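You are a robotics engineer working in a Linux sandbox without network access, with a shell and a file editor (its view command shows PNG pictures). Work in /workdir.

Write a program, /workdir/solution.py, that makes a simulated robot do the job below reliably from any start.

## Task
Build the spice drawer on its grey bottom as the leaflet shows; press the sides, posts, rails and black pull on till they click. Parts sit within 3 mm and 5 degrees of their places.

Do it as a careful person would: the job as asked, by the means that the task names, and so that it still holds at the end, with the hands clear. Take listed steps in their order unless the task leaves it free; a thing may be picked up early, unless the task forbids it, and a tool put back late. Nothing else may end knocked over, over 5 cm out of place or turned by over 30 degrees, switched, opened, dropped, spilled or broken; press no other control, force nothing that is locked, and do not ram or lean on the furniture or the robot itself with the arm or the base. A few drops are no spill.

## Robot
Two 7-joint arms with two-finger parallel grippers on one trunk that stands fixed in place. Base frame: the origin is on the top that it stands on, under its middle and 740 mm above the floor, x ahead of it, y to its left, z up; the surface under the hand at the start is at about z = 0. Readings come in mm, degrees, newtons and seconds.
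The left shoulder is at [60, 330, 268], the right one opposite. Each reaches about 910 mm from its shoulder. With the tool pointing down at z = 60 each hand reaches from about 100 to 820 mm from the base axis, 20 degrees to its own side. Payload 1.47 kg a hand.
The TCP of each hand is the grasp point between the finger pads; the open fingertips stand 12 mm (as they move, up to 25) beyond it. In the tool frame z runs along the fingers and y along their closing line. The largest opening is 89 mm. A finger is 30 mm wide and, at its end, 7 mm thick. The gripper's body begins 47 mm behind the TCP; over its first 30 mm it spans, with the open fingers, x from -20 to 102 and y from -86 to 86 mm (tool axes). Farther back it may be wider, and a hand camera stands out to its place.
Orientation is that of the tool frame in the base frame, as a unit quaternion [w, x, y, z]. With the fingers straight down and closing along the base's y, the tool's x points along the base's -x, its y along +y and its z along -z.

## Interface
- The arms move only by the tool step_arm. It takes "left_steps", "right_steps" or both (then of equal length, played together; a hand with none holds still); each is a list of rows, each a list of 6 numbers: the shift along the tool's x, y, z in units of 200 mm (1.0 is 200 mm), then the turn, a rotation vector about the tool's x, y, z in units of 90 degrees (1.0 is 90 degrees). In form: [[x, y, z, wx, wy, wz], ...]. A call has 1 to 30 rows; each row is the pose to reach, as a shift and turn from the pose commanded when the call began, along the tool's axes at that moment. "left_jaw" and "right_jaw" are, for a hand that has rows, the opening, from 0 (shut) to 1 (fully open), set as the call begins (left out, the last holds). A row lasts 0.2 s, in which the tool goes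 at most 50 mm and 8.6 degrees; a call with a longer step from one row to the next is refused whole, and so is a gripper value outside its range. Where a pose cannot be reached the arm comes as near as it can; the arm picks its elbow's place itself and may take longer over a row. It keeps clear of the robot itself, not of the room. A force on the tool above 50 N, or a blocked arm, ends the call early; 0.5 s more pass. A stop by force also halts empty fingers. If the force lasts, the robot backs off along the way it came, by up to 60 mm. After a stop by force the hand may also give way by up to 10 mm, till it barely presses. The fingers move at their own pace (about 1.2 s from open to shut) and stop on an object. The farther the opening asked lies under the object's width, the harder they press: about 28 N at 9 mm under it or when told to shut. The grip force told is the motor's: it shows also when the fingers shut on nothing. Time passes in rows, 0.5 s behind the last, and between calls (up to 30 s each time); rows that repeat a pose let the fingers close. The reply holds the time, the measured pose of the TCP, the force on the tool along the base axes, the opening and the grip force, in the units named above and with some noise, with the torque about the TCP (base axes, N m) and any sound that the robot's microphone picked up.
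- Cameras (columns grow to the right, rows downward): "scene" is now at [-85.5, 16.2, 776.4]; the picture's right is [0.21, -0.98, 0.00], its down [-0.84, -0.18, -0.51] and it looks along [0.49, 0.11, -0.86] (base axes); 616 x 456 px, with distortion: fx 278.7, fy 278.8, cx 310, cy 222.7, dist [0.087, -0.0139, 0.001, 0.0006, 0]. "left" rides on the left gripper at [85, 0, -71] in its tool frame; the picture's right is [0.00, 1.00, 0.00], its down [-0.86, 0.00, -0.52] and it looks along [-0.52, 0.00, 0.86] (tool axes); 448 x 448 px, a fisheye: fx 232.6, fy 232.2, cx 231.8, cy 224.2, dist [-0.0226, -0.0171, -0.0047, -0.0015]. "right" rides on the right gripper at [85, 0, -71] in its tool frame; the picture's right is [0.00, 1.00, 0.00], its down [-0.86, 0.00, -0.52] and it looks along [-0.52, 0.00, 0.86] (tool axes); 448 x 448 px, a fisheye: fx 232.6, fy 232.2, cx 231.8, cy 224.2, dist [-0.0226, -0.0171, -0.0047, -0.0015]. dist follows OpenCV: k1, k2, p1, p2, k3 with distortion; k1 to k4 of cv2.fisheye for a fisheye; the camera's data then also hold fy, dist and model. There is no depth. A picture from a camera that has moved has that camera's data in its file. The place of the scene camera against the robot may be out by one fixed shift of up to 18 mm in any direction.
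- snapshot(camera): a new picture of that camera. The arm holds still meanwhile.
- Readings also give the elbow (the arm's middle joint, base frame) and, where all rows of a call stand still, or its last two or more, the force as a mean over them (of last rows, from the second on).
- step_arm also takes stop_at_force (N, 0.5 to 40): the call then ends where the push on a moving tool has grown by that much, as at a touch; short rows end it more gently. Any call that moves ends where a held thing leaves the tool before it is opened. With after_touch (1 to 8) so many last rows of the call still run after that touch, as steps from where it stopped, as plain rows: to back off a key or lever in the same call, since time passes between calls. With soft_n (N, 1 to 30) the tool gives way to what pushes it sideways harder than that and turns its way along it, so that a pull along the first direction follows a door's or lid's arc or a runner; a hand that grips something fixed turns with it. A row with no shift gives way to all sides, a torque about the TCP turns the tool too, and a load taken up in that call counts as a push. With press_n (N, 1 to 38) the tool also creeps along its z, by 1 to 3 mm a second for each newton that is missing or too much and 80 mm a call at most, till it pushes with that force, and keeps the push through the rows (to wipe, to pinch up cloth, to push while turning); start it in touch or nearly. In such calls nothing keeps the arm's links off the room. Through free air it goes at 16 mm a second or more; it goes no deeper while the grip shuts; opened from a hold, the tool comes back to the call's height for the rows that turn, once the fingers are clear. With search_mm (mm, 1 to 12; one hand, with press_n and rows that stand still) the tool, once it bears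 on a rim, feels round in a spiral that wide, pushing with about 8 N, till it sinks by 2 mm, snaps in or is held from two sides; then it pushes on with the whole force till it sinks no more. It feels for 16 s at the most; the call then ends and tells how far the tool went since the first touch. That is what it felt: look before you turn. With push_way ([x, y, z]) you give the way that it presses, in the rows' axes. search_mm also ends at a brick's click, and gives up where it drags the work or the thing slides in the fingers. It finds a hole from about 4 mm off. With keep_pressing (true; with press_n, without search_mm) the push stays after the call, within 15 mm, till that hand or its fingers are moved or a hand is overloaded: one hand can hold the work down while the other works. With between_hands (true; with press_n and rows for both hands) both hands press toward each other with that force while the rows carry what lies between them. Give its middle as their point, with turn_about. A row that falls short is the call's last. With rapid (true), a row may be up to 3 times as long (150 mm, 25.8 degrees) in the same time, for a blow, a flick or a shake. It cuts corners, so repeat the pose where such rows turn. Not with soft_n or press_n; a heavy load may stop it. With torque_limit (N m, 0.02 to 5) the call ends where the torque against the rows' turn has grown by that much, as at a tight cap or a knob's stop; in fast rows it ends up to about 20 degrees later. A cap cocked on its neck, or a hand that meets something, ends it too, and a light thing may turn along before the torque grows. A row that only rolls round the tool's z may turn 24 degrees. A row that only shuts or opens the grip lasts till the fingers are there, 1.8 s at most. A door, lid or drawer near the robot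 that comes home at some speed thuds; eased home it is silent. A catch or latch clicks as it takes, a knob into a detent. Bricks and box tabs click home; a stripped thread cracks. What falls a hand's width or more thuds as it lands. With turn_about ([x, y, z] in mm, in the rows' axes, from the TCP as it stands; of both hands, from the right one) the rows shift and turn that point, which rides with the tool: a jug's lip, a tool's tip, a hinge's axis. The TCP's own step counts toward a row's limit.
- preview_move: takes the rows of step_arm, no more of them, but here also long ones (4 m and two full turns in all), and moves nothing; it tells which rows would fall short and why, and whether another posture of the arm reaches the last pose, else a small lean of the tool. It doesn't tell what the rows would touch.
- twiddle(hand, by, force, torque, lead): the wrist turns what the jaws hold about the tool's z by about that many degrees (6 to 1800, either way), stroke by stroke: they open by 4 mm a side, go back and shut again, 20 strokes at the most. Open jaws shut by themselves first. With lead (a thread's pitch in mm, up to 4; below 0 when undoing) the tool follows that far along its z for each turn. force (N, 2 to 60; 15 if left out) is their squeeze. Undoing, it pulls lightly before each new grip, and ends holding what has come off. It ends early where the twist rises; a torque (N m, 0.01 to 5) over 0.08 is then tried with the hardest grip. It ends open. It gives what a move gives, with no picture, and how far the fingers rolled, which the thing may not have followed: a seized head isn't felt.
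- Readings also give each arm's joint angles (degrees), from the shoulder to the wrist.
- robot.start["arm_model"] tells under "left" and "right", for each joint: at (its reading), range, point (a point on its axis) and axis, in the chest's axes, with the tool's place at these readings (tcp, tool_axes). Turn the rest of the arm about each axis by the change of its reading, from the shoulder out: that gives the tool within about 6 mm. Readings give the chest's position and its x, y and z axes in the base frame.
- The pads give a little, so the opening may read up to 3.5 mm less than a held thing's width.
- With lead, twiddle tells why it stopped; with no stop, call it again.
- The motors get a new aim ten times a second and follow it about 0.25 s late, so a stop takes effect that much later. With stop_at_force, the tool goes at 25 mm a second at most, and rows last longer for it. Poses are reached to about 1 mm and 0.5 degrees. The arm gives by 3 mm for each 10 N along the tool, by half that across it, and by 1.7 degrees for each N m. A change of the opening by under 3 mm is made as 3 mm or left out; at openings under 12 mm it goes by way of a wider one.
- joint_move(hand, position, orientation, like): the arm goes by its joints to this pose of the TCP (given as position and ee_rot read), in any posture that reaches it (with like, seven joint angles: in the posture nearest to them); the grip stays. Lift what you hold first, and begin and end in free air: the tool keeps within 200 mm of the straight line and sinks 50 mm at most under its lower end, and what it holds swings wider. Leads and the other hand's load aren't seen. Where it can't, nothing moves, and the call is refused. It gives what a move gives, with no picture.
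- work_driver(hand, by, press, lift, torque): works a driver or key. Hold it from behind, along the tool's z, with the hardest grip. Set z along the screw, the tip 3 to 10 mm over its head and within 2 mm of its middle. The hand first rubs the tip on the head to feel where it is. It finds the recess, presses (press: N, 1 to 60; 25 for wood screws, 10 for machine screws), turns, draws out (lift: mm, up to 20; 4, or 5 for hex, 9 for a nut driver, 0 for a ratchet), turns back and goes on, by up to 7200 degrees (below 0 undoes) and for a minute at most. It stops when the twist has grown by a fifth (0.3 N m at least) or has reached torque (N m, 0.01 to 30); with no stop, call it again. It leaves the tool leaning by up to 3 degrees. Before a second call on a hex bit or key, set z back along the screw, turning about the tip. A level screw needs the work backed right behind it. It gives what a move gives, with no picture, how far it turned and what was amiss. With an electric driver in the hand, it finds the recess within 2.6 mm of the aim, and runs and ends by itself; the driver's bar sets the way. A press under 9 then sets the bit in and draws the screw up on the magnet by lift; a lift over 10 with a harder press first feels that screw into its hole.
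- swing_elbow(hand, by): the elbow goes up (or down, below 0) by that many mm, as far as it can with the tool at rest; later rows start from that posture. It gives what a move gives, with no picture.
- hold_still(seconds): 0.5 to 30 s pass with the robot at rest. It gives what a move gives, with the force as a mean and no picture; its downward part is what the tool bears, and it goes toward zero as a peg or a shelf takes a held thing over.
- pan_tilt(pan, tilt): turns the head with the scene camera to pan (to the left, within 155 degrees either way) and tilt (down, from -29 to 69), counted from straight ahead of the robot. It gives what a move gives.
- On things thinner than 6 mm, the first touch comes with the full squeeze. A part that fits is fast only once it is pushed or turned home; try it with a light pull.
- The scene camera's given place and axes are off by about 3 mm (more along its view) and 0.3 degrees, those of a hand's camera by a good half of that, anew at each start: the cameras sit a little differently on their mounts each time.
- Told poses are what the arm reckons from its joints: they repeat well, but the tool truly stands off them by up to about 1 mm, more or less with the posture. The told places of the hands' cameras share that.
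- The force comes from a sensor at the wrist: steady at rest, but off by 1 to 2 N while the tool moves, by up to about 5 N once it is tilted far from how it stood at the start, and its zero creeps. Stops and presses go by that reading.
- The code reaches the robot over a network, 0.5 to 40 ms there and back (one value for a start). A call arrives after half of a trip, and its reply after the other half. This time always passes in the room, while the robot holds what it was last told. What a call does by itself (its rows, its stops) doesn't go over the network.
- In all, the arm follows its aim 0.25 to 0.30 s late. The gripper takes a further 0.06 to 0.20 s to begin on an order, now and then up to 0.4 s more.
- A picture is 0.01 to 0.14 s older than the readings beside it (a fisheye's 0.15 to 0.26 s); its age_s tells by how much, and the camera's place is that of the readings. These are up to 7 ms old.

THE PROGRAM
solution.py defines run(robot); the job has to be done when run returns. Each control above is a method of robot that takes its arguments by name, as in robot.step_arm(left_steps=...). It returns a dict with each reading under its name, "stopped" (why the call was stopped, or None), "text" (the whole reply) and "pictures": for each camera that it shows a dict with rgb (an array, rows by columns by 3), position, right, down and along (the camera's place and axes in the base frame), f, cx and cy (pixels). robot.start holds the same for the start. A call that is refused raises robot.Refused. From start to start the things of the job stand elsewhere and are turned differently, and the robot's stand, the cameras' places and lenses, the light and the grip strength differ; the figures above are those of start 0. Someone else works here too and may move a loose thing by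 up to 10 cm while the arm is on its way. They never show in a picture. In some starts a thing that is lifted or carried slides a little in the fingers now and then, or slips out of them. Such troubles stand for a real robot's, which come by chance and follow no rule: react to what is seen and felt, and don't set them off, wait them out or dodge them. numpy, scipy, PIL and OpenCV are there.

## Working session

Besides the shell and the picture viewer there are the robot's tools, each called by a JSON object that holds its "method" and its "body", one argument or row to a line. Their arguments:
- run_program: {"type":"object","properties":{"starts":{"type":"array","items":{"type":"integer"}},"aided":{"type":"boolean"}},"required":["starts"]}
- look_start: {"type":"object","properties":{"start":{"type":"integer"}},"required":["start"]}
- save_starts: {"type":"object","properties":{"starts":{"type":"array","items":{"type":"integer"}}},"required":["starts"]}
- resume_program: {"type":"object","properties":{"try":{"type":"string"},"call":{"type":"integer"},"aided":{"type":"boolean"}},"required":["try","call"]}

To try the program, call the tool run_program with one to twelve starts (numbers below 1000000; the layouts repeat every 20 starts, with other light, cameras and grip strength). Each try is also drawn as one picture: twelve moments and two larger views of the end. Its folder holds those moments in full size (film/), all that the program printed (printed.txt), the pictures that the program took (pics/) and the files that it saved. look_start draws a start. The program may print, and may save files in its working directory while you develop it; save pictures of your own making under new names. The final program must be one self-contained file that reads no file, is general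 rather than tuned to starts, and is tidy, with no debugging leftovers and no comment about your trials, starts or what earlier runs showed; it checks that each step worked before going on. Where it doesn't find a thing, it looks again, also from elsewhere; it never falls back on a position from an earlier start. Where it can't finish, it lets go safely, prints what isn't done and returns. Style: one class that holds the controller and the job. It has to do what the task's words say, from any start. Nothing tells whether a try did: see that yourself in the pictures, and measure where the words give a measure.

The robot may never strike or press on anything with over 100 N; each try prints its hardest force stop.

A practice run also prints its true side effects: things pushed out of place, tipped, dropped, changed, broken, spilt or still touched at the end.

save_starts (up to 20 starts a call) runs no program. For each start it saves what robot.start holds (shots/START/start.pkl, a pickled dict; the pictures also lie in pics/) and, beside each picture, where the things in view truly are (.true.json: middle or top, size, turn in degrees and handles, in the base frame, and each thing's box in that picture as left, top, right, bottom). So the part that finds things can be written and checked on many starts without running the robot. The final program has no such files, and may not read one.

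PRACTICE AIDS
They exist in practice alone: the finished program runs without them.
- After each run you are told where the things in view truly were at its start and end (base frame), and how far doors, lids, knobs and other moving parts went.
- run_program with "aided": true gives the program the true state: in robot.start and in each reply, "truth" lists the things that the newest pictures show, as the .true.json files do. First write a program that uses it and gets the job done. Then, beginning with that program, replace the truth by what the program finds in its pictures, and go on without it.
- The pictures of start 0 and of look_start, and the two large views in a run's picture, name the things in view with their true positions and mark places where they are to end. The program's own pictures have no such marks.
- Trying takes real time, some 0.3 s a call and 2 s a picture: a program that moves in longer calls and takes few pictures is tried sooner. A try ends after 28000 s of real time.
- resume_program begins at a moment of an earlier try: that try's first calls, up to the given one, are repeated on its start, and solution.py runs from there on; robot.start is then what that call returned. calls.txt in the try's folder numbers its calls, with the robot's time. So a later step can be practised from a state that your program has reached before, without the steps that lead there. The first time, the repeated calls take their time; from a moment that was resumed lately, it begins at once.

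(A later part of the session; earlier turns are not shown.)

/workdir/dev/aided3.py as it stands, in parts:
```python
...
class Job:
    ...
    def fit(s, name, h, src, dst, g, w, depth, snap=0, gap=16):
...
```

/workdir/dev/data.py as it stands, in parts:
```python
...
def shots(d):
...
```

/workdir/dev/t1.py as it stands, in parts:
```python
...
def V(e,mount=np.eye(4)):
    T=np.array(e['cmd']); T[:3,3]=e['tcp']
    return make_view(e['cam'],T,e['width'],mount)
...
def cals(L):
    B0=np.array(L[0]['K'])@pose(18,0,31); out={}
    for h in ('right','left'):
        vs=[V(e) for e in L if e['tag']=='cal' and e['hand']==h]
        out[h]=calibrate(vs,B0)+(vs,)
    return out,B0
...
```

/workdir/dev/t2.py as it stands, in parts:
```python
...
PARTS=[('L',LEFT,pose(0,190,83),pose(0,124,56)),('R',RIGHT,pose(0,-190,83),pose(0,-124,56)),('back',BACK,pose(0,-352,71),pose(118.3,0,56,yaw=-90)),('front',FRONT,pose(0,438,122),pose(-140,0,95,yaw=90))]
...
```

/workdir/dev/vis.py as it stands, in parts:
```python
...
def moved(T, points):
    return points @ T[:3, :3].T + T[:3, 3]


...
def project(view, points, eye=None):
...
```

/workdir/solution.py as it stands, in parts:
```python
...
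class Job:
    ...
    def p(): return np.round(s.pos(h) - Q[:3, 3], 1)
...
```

```bash
cd /workdir; cat runs/012*/printed.txt
```

```text
axis 0 [(0.3, 0.1, 0.1), (0.6, 0.9, -0.0), (0.9, 0.9, -0.1), (1.2, 0.9, -0.1), (0.9, 0.9, -0.1), (0.6, 0.9, -0.1), (0.3, 0.9, -0.1), (0, 0.1, -0.0), (-0.3, 0.1, -0.0), (-0.6, 0.1, -0.0), (-0.9, -0.8, -0.1), (0, 0.2, -0.1)]
axis 1 [(0.3, 0.2, -0.2), (0.6, 0.2, -0.2), (0.9, 0.1, 0.7), (1.2, -0.0, 0.7), (0.9, -0.0, 0.7), (0.6, -0.0, 0.7), (0.3, -0.0, -0.1), (0, -0.0, -0.1), (-0.3, -0.0, -0.1), (-0.6, -0.0, -0.1), (-0.9, 0.2, -1.0), (0, 0.4, -0.3)]
   truth hover [-1.3 19. ] 71.0 -90.0 0
   free [ 0.5 -0.2 -0.5] z 148.2 [-0.1  0.1 -1. ] [-0.02, -0.01, 0.01] 12.0 
   d 58 [ 0.4 -0.1  0.2] z 144.9 [ 0.   0.1 -1. ] [-0.01, 0.01, 0.0] 12.0 
   d 57 [ 0.5 -0.1  0. ] z 143.7 [-0.1  0.1 -0.4] [0.08, -0.02, -0.02] 12.0 
   d 56 [0.2 0.2 0.6] z 143.3 [0.5 0.  0.3] [0.16, -0.03, -0.06] 12.0 
   d 55 [0.5 0.3 1.1] z 142.8 [ 0.  -0.9  2. ] [0.24, -0.01, 0.0] 12.0 
   d 54 [0.7 0.3 1.7] z 142.4 [-0.4 -1.8  2.7] [0.32, 0.01, 0.03] 12.0 
   d 54 [0.7 0.4 1.7] z 142.4 [-0.2 -1.4  2.5] [0.27, 0.03, 0.02] 12.0 
   d 54 [0.7 0.4 1.7] z 142.4 [-0.3 -1.3  2.4] [0.27, 0.01, 0.02] 12.0 
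   d 54 [0.7 0.4 1.7] z 142.4 [-0.2 -1.1  2.3] [0.28, 0.02, 0.02] 12.0 
   d 53 [0.7 0.1 1.1] z 140.8 [-0.4  0.7  2.1] [0.3, 0.02, 0.02] 12.0 
   d 53 [0.8 0.1 1. ] z 140.7 [-0.4  0.9  1.9] [0.3, 0.02, 0.03] 12.0 
   d 53 [0.8 0.1 0.9] z 140.6 [-0.5  1.1  1.8] [0.32, 0.01, 0.03] 12.0 
   d 53 [ 0.8 -0.   0.9] z 140.6 [-0.5  1.2  1.8] [0.32, 0.03, 0.03] 12.0 
   d 54 [0.5 0.1 0.3] z 141.0 [0.  0.1 1.1] [0.23, 0.01, -0.01] 12.0 
   d 55 [ 0.2  0.1 -0.1] z 141.6 [-0.4  0.2 -0.7] [0.03, -0.01, 0.02] 12.0 
   d 56 [ 0.2 -0.  -0.1] z 142.6 [ 0.   0.2 -1.2] [-0.04, 0.01, 0.0] 12.0 
   d 57 [ 0.3 -0.2 -0.1] z 143.6 [-0.1  0.3 -1.3] [-0.05, -0.01, 0.0] 12.0 
   truth hover [-1.3 19. ] 72.0 -90.0 1
{'name': 'drawer back', 'centre': [440.0, 39.0, 129.0], 'size': [241.0, 12.0, 56.0], 'yaw': -90.0, 'tilt': 1, 'foot_top_z': [100.0, 159.0]}
   d 58 [ 0.4 -0.1  0.1] z 144.8 [-0.1  0.1 -1. ] [0.0, -0.01, 0.01] 12.0 
   d 56 [ 0.4 -0.1  0.2] z 142.9 [-0.1  0.1 -1. ] [-0.02, -0.02, 0.0] 12.0 
   d 55 [ 0.3 -0.  -0.2] z 141.5 [-0.2  0.2 -0.4] [0.07, -0.03, -0.01] 12.0 
   d 54 [ 0.3 -0.   0.7] z 141.4 [-0.1 -0.4  0.1] [0.07, 0.01, 0.01] 12.0 
   circle [0.3 0.5 0.3] z 141.0 [-0.2 -0.3  0. ] [0.08, 0.0, 0.01] 12.0 
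   circle [0.4 0.2 0.1] z 140.8 [ 0.1 -0.1 -0.3] [0.07, 0.0, -0.01] 12.0 
   circle [ 0.8 -0.2 -0.1] z 140.6 [-0.1  0.  -0.3] [0.01, -0.01, 0.0] 12.0 
   d 55 [ 0.4 -0.2 -0.3] z 141.4 [ 0.   0.2 -1.1] [-0.03, 0.02, 0.0] 12.0 
   d 56 [ 0.2 -0.4 -0.1] z 142.6 [-0.3  0.1 -1.2] [-0.02, -0.03, 0.0] 12.0 
   d 57 [-0.  -0.3  0. ] z 143.7 [-0.1  0.2 -1.1] [-0.03, -0.01, 0.0] 12.0 
   both 58 [0.4 0.1 0.1] z 144.8 [-0.2 -0.2 -0.5] [-0.16, -0.01, 0.0] 12.0 
   both 56 [0.3 0.3 1.1] z 143.8 [-0.1  1.8  2.1] [-0.37, -0.03, 0.02] 12.0 
   both 55 [0.2 0.3 1.2] z 142.9 [0.  1.4 3.5] [-0.31, 0.0, 0.01] 12.0 
   both 54 [0.2 0.3 2.2] z 142.9 [-0.8  0.6  5.2] [-0.34, 0.01, 0.0] 12.0 
   both 53 [0.3 0.3 3.2] z 142.9 [-1.3 -0.6  7.1] [-0.27, 0.09, 0.02] 12.0 
   both 52 [0.3 0.3 4.2] z 142.9 [-2.3 -1.2  9.4] [-0.34, 0.08, 0.0] 12.0 
   both 53 [0.3 0.3 3.2] z 142.9 [-1.5 -0.6  7.2] [-0.28, 0.06, 0.01] 12.0 
   both 54 [0.3 0.3 2.2] z 142.9 [-0.7  0.5  5.3] [-0.3, 0.04, 0.0] 12.0 
   both 55 [0.3 0.3 1.2] z 142.9 [0.1 1.2 3.1] [-0.26, 0.0, 0.01] 12.0 
   both 56 [ 0.1 -0.2  0.2] z 142.9 [-0.2  0.5  0.7] [-0.22, -0.04, 0.02] 12.0 
   both 57 [-0.  -0.4 -0.2] z 143.5 [-0.1  0.1 -1.1] [-0.06, -0.01, 0.0] 12.0 
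   truth hover [-1.3 18. ] 71.0 -90.0 0
{'name': 'drawer back', 'centre': [440.0, 38.0, 130.0], 'size': [241.0, 12.0, 56.0], 'yaw': -90.0, 'tilt': 0, 'foot_top_z': [101.0, 158.0]}
```

```bash
cd /workdir/dev; cat > t3.py <<'EOF'
from t2 import *
from collections import defaultdict
acc=defaultdict(list)
def tally(name,tag,v,f):
    for s,m,h,n in zip(f.strokes,f.miss,f.weight,f.normal):
        d=s[-1]-s[0]; ax=1 if abs(d[0])>abs(d[1]) else 0
        if min(abs(d[0]),abs(d[1]))>1e-6 or abs(d[2])>1e-6: continue
        e=np.zeros(3); e[ax]=.1
        r=((project(v,moved(f.pose,s[3]+e))-project(v,moved(f.pose,s[3])))@n)*10
        if abs(m)<2.5: acc[(name,'xy'[ax],round(s[3,ax],2),round(s[3,2],1))].append((tag,m/r))
for d in ('011_start12','011_start13'):
    L=shots(d); out,B0=cals(L); K=np.array(L[0]['K'])
    for h,(m,B,fs,s,vs) in out.items():
        for v in vs: tally('bottom','cal',v,fit(v,BOTTOM.strokes,B,(0,)*6,(1,1,.01,0,0,.3),[]))
    for i,e in enumerate(L):
        if e['tag'] not in('rack','hover','done'): continue
        v=V(e,out[e['hand']][0]); k=e['part']; n,S,src,dst=PARTS[k]
        if n=='post' or e['tag']=='done' and k>2: continue
        sol=[(B0@p[3],p[1].boxes) for p in PARTS[:k]]+[(K@p[2],p[1].boxes) for p in PARTS[k+1:]]
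        T=np.array(e['near']); sol.append((T,S.boxes))
        f=fit(v,S.strokes,T,(3,3,0,0,0,.7),(3,2,0.01,0,0,.7),sol)
        print(i,e['hand'][0],n.ljust(5),e['tag'].ljust(5),f.q[[0,1,5]],'%.2f'%f.score,end=' ; ' if e['tag']!='hover' else '\n')
        tally('L' if n=='R' and 0 else n,e['tag'],v,f)
print()
for k in sorted(acc):
    print(k,'  '.join('%s %.2f(%.2f,%d)'%(t,np.median(a),np.std(a),len(a)) for t in ('cal','rack','hover','done') for a in [[x for tt,x in acc[k] if tt==t]] if a))
EOF
python3 t3.py
```

```text
9 l L     rack  [-0.07 -0.95 -0.23] 0.92 ; 10 l L     hover [ 0.04 -1.71 -0.1 ] 0.80
11 l L     done  [-0.24 -1.03 -0.1 ] 0.92 ; 12 r R     rack  [-0.46 -0.55  0.08] 0.85 ; 13 r R     hover [ 0.62 -0.93 -0.12] 0.75
14 r R     done  [ 0.11 -0.46  0.06] 0.82 ; 15 r back  rack  [ 0.28 -0.06 -0.07] 0.91 ; 16 r back  hover [-0.38  0.34  0.01] 0.76
17 r back  done  [-0.02 -0.08  0.04] 0.94 ; 18 l front rack  [ 0.65 -1.46 -0.23] 0.89 ; 19 l front hover [ 0.19 -0.22 -0.06] 0.71
21 l oak   rack  [ 0.54 -0.99 -0.2 ] 0.88 ; 22 l oak   hover [ 0.82 -0.8  -0.21] 0.81
24 l oak   rack  [ 0.56 -0.86 -0.2 ] 0.87 ; 25 l oak   hover [ 1.19 -0.16 -0.24] 0.83
27 l oak   rack  [ 0.85 -1.13 -0.23] 0.89 ; 28 l oak   hover [-0.48 -0.13 -0.31] 0.85
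30 r wal   rack  [ 0.45 -0.45 -0.03] 0.83 ; 31 r wal   hover [ 0.26 -0.16 -0.  ] 0.76
33 r wal   rack  [0.26 0.03 0.02] 0.82 ; 34 r wal   hover [ 0.33  0.01 -0.07] 0.80
36 r wal   rack  [ 0.38 -0.45  0.04] 0.75 ; 37 r wal   hover [-0.06  0.03 -0.14] 0.75
51 r rail  rack  [-0.36 -0.14 -0.07] 0.91 ; 52 r rail  hover [ 0.24 -0.61 -0.17] 0.91
54 l rail  rack  [ 0.27 -0.71 -0.15] 0.88 ; 55 l rail  hover [ 0.16 -1.17 -0.21] 0.85
57 r pull  rack  [ 1.45  1.2  -0.01] 0.80 ; 58 r pull  hover [-0.58  0.17  0.18] 0.87
9 l L     rack  [-1.    0.05 -0.08] 0.94 ; 10 l L     hover [-0.91 -0.28 -0.15] 0.82
11 l L     done  [-0.87 -0.25 -0.16] 0.94 ; 12 r R     rack  [ 3.   -0.66  0.13] 0.75 ; 13 r R     hover [1.23 0.01 0.05] 0.73
14 r R     done  [1.49 0.31 0.16] 0.81 ; 15 r back  rack  [ 1.63 -0.21  0.1 ] 0.83 ; 16 r back  hover [ 0.81 -0.4   0.33] 0.74
17 r back  done  [1.03 0.33 0.19] 0.90 ; 18 l front rack  [-0.71 -0.79 -0.11] 0.85 ; 19 l front hover [-0.32  0.53  0.01] 0.90
21 l oak   rack  [-0.14 -0.47 -0.01] 0.90 ; 22 l oak   hover [-0.79  0.07 -0.17] 0.53

('L', 'x', np.float64(-130.0), np.float64(0.0)) rack -0.25(0.75,4)  done 0.30(0.16,4)
('L', 'x', np.float64(-121.3), np.float64(0.0)) rack 0.34(0.45,2)  done 0.20(0.36,2)
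('L', 'x', np.float64(-113.0), np.float64(0.0)) rack 0.19(0.54,2)  done -0.05(0.33,2)
('L', 'x', np.float64(112.0), np.float64(0.0)) rack -0.21(0.29,2)  hover -0.01(0.23,2)  done -0.20(0.02,2)
('L', 'x', np.float64(124.6), np.float64(0.0)) rack -0.45(0.06,2)  done -0.33(0.06,2)
('L', 'x', np.float64(130.0), np.float64(0.0)) rack -0.20(0.21,4)  done 0.12(0.11,4)
('L', 'y', np.float64(-7.0), np.float64(0.0)) rack -0.06(0.15,50)  hover -0.05(0.19,33)  done -0.03(0.19,50)
('L', 'y', np.float64(-3.0), np.float64(0.0)) rack -0.08(0.07,6)  hover -0.03(0.00,1)  done -0.06(0.05,6)
('L', 'y', np.float64(7.0), np.float64(0.0)) rack 0.08(0.16,52)  hover 0.06(0.18,32)  done 0.05(0.21,52)
('R', 'x', np.float64(-130.0), np.float64(0.0)) rack 0.25(0.21,4)  done 0.66(0.30,4)
('R', 'x', np.float64(-121.3), np.float64(0.0)) rack -0.06(0.00,2)  done 0.18(0.86,2)
('R', 'x', np.float64(-113.0), np.float64(0.0)) rack 0.33(0.13,2)  done 0.05(0.11,2)
('R', 'x', np.float64(112.0), np.float64(0.0)) rack -0.74(0.27,2)  hover -0.46(0.05,2)  done 0.14(0.85,2)
('R', 'x', np.float64(124.6), np.float64(0.0)) rack -0.57(0.00,1)  done -0.60(0.15,2)
('R', 'x', np.float64(130.0), np.float64(0.0)) rack 0.47(0.88,4)  done -0.15(0.06,4)
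('R', 'y', np.float64(-7.0), np.float64(0.0)) rack 0.01(0.28,52)  hover -0.15(0.31,31)  done -0.38(0.30,52)
('R', 'y', np.float64(3.0), np.float64(0.0)) rack 0.43(0.38,6)  done 0.17(0.23,6)
('R', 'y', np.float64(7.0), np.float64(0.0)) rack -0.03(0.48,50)  hover 0.02(0.29,32)  done 0.11(0.44,50)
('back', 'x', np.float64(-120.5), np.float64(0.0)) rack -0.07(0.57,4)  done 1.36(0.45,4)
('back', 'x', np.float64(-61.8), np.float64(0.0)) rack -0.11(0.42,2)  done 0.06(0.10,2)
('back', 'x', np.float64(-55.2), np.float64(0.0)) rack -0.00(0.03,2)  done -0.24(0.17,2)
('back', 'x', np.float64(-3.3), np.float64(0.0)) rack 0.13(0.06,2)  hover 0.15(0.34,2)  done 0.00(0.15,2)
('back', 'x', np.float64(3.3), np.float64(0.0)) rack -0.08(0.13,2)  hover 0.40(0.08,2)  done 0.04(0.05,2)
('back', 'x', np.float64(55.2), np.float64(0.0)) rack -0.02(0.09,2)  hover -0.01(0.01,2)  done -0.03(0.01,2)
('back', 'x', np.float64(61.8), np.float64(0.0)) rack -0.26(0.22,2)  hover 0.00(0.66,2)  done 0.16(0.02,2)
('back', 'x', np.float64(120.5), np.float64(0.0)) rack 0.15(0.14,4)  done -0.09(0.05,4)
('back', 'y', np.float64(-6.0), np.float64(0.0)) rack -0.17(0.36,48)  hover 0.13(0.25,32)  done 0.01(0.22,48)
('back', 'y', np.float64(-3.0), np.float64(0.0)) rack -0.18(0.11,6)  hover 0.17(0.14,4)  done -0.03(0.08,6)
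('back', 'y', np.float64(6.0), np.float64(0.0)) rack 0.20(0.19,50)  hover -0.01(0.19,27)  done 0.02(0.29,50)
('bottom', 'x', np.float64(-130.0), np.float64(0.0)) cal 0.08(0.55,345)
('bottom', 'x', np.float64(130.0), np.float64(0.0)) cal -0.02(0.18,383)
('bottom', 'y', np.float64(-131.0), np.float64(0.0)) cal -0.10(0.23,347)
('bottom', 'y', np.float64(131.0), np.float64(0.0)) cal 0.08(0.31,351)
('front', 'x', np.float64(-145.0), np.float64(0.0)) rack -0.26(0.05,2)
('front', 'x', np.float64(-120.5), np.float64(-39.0)) rack 0.11(0.26,2)
('front', 'x', np.float64(-61.8), np.float64(-39.0)) rack -0.14(0.33,2)
('front', 'x', np.float64(-60.5), np.float64(0.0)) rack -0.13(0.12,4)
('front', 'x', np.float64(-55.2), np.float64(-39.0)) rack -1.50(0.92,2)
('front', 'x', np.float64(-3.3), np.float64(-39.0)) rack 0.32(0.28,2)
('front', 'x', np.float64(3.3), np.float64(-39.0)) rack 0.85(0.21,2)  hover 0.21(0.00,1)
('front', 'x', np.float64(55.2), np.float64(-39.0)) rack -0.06(0.04,2)  hover -0.16(0.24,2)
('front', 'x', np.float64(60.5), np.float64(0.0)) rack 0.35(0.20,4)  hover -0.01(0.13,4)
('front', 'x', np.float64(61.8), np.float64(-39.0)) rack 0.86(0.15,2)  hover -0.36(0.04,2)
('front', 'x', np.float64(120.5), np.float64(-39.0)) rack 0.21(0.10,2)  hover 0.55(0.25,2)
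('front', 'x', np.float64(145.0), np.float64(0.0)) rack -0.11(0.14,4)
('front', 'y', np.float64(-26.85), np.float64(-39.0)) rack 0.25(0.32,48)  hover 0.23(0.26,24)
('front', 'y', np.float64(-23.85), np.float64(-39.0)) rack 0.30(0.31,6)  hover 0.19(0.18,2)
('front', 'y', np.float64(-19.15), np.float64(-39.0)) rack 0.09(0.22,50)  hover 0.06(0.27,21)
('front', 'y', np.float64(-9.0), np.float64(-2.5)) rack -0.17(0.11,26)  hover 0.00(0.26,22)
('front', 'y', np.float64(-9.0), np.float64(0.0)) rack -0.08(0.21,32)  hover -0.01(0.03,13)
('front', 'y', np.float64(9.0), np.float64(-2.5)) rack -0.04(0.41,26)  hover -0.11(0.20,22)
('front', 'y', np.float64(9.0), np.float64(0.0)) rack -0.06(0.33,32)  hover -0.02(0.06,13)
('oak', 'x', np.float64(-115.0), np.float64(0.0)) rack -0.28(0.26,4)
('oak', 'x', np.float64(-59.4), np.float64(0.0)) rack 0.43(0.18,4)  hover -2.47(0.00,1)
('oak', 'x', np.float64(-52.6), np.float64(0.0)) rack -0.20(0.26,4)  hover -0.37(0.85,4)
('oak', 'x', np.float64(-3.4), np.float64(0.0)) rack -0.17(0.34,4)  hover -1.20(0.36,4)
('oak', 'x', np.float64(3.4), np.float64(0.0)) rack -0.09(0.08,4)  hover 0.59(0.90,4)
('oak', 'x', np.float64(52.6), np.float64(0.0)) rack 0.05(0.61,4)  hover 0.22(0.16,4)
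('oak', 'x', np.float64(59.4), np.float64(0.0)) rack 0.06(0.15,4)  hover -0.01(0.08,4)
('oak', 'x', np.float64(115.0), np.float64(0.0)) rack -0.51(0.41,4)  hover 0.11(0.11,2)
('oak', 'y', np.float64(-3.0), np.float64(0.0)) rack -0.12(0.21,88)  hover -0.00(0.20,51)
('oak', 'y', np.float64(3.0), np.float64(0.0)) rack 0.19(0.28,88)  hover -0.02(0.26,64)
('pull', 'x', np.float64(-60.0), np.float64(0.0)) rack 0.08(0.03,4)  hover -0.22(0.09,4)
('pull', 'x', np.float64(60.0), np.float64(0.0)) rack -0.02(0.05,4)  hover 0.01(0.02,4)
('pull', 'y', np.float64(-19.0), np.float64(0.0)) rack 0.03(0.21,12)  hover 0.10(0.06,8)
('pull', 'y', np.float64(19.0), np.float64(0.0)) rack -0.20(0.64,12)  hover -0.12(0.26,12)
('rail', 'x', np.float64(-105.0), np.float64(0.0)) rack 0.06(0.27,4)
('rail', 'x', np.float64(105.0), np.float64(0.0)) rack -0.00(0.03,4)  hover 0.00(0.04,4)
('rail', 'y', np.float64(-6.0), np.float64(0.0)) rack -0.21(0.19,42)  hover -0.08(0.20,37)
('rail', 'y', np.float64(6.0), np.float64(0.0)) rack 0.27(0.23,42)  hover 0.07(0.31,33)
('wal', 'x', np.float64(-116.5), np.float64(0.0)) rack 0.24(0.33,3)
('wal', 'x', np.float64(116.5), np.float64(0.0)) rack -0.01(0.01,3)  hover 0.00(0.00,3)
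('wal', 'y', np.float64(-3.0), np.float64(0.0)) rack -0.06(0.34,72)  hover -0.02(0.21,42)
('wal', 'y', np.float64(3.0), np.float64(0.0)) rack 0.04(0.49,72)  hover 0.00(0.28,42)
```

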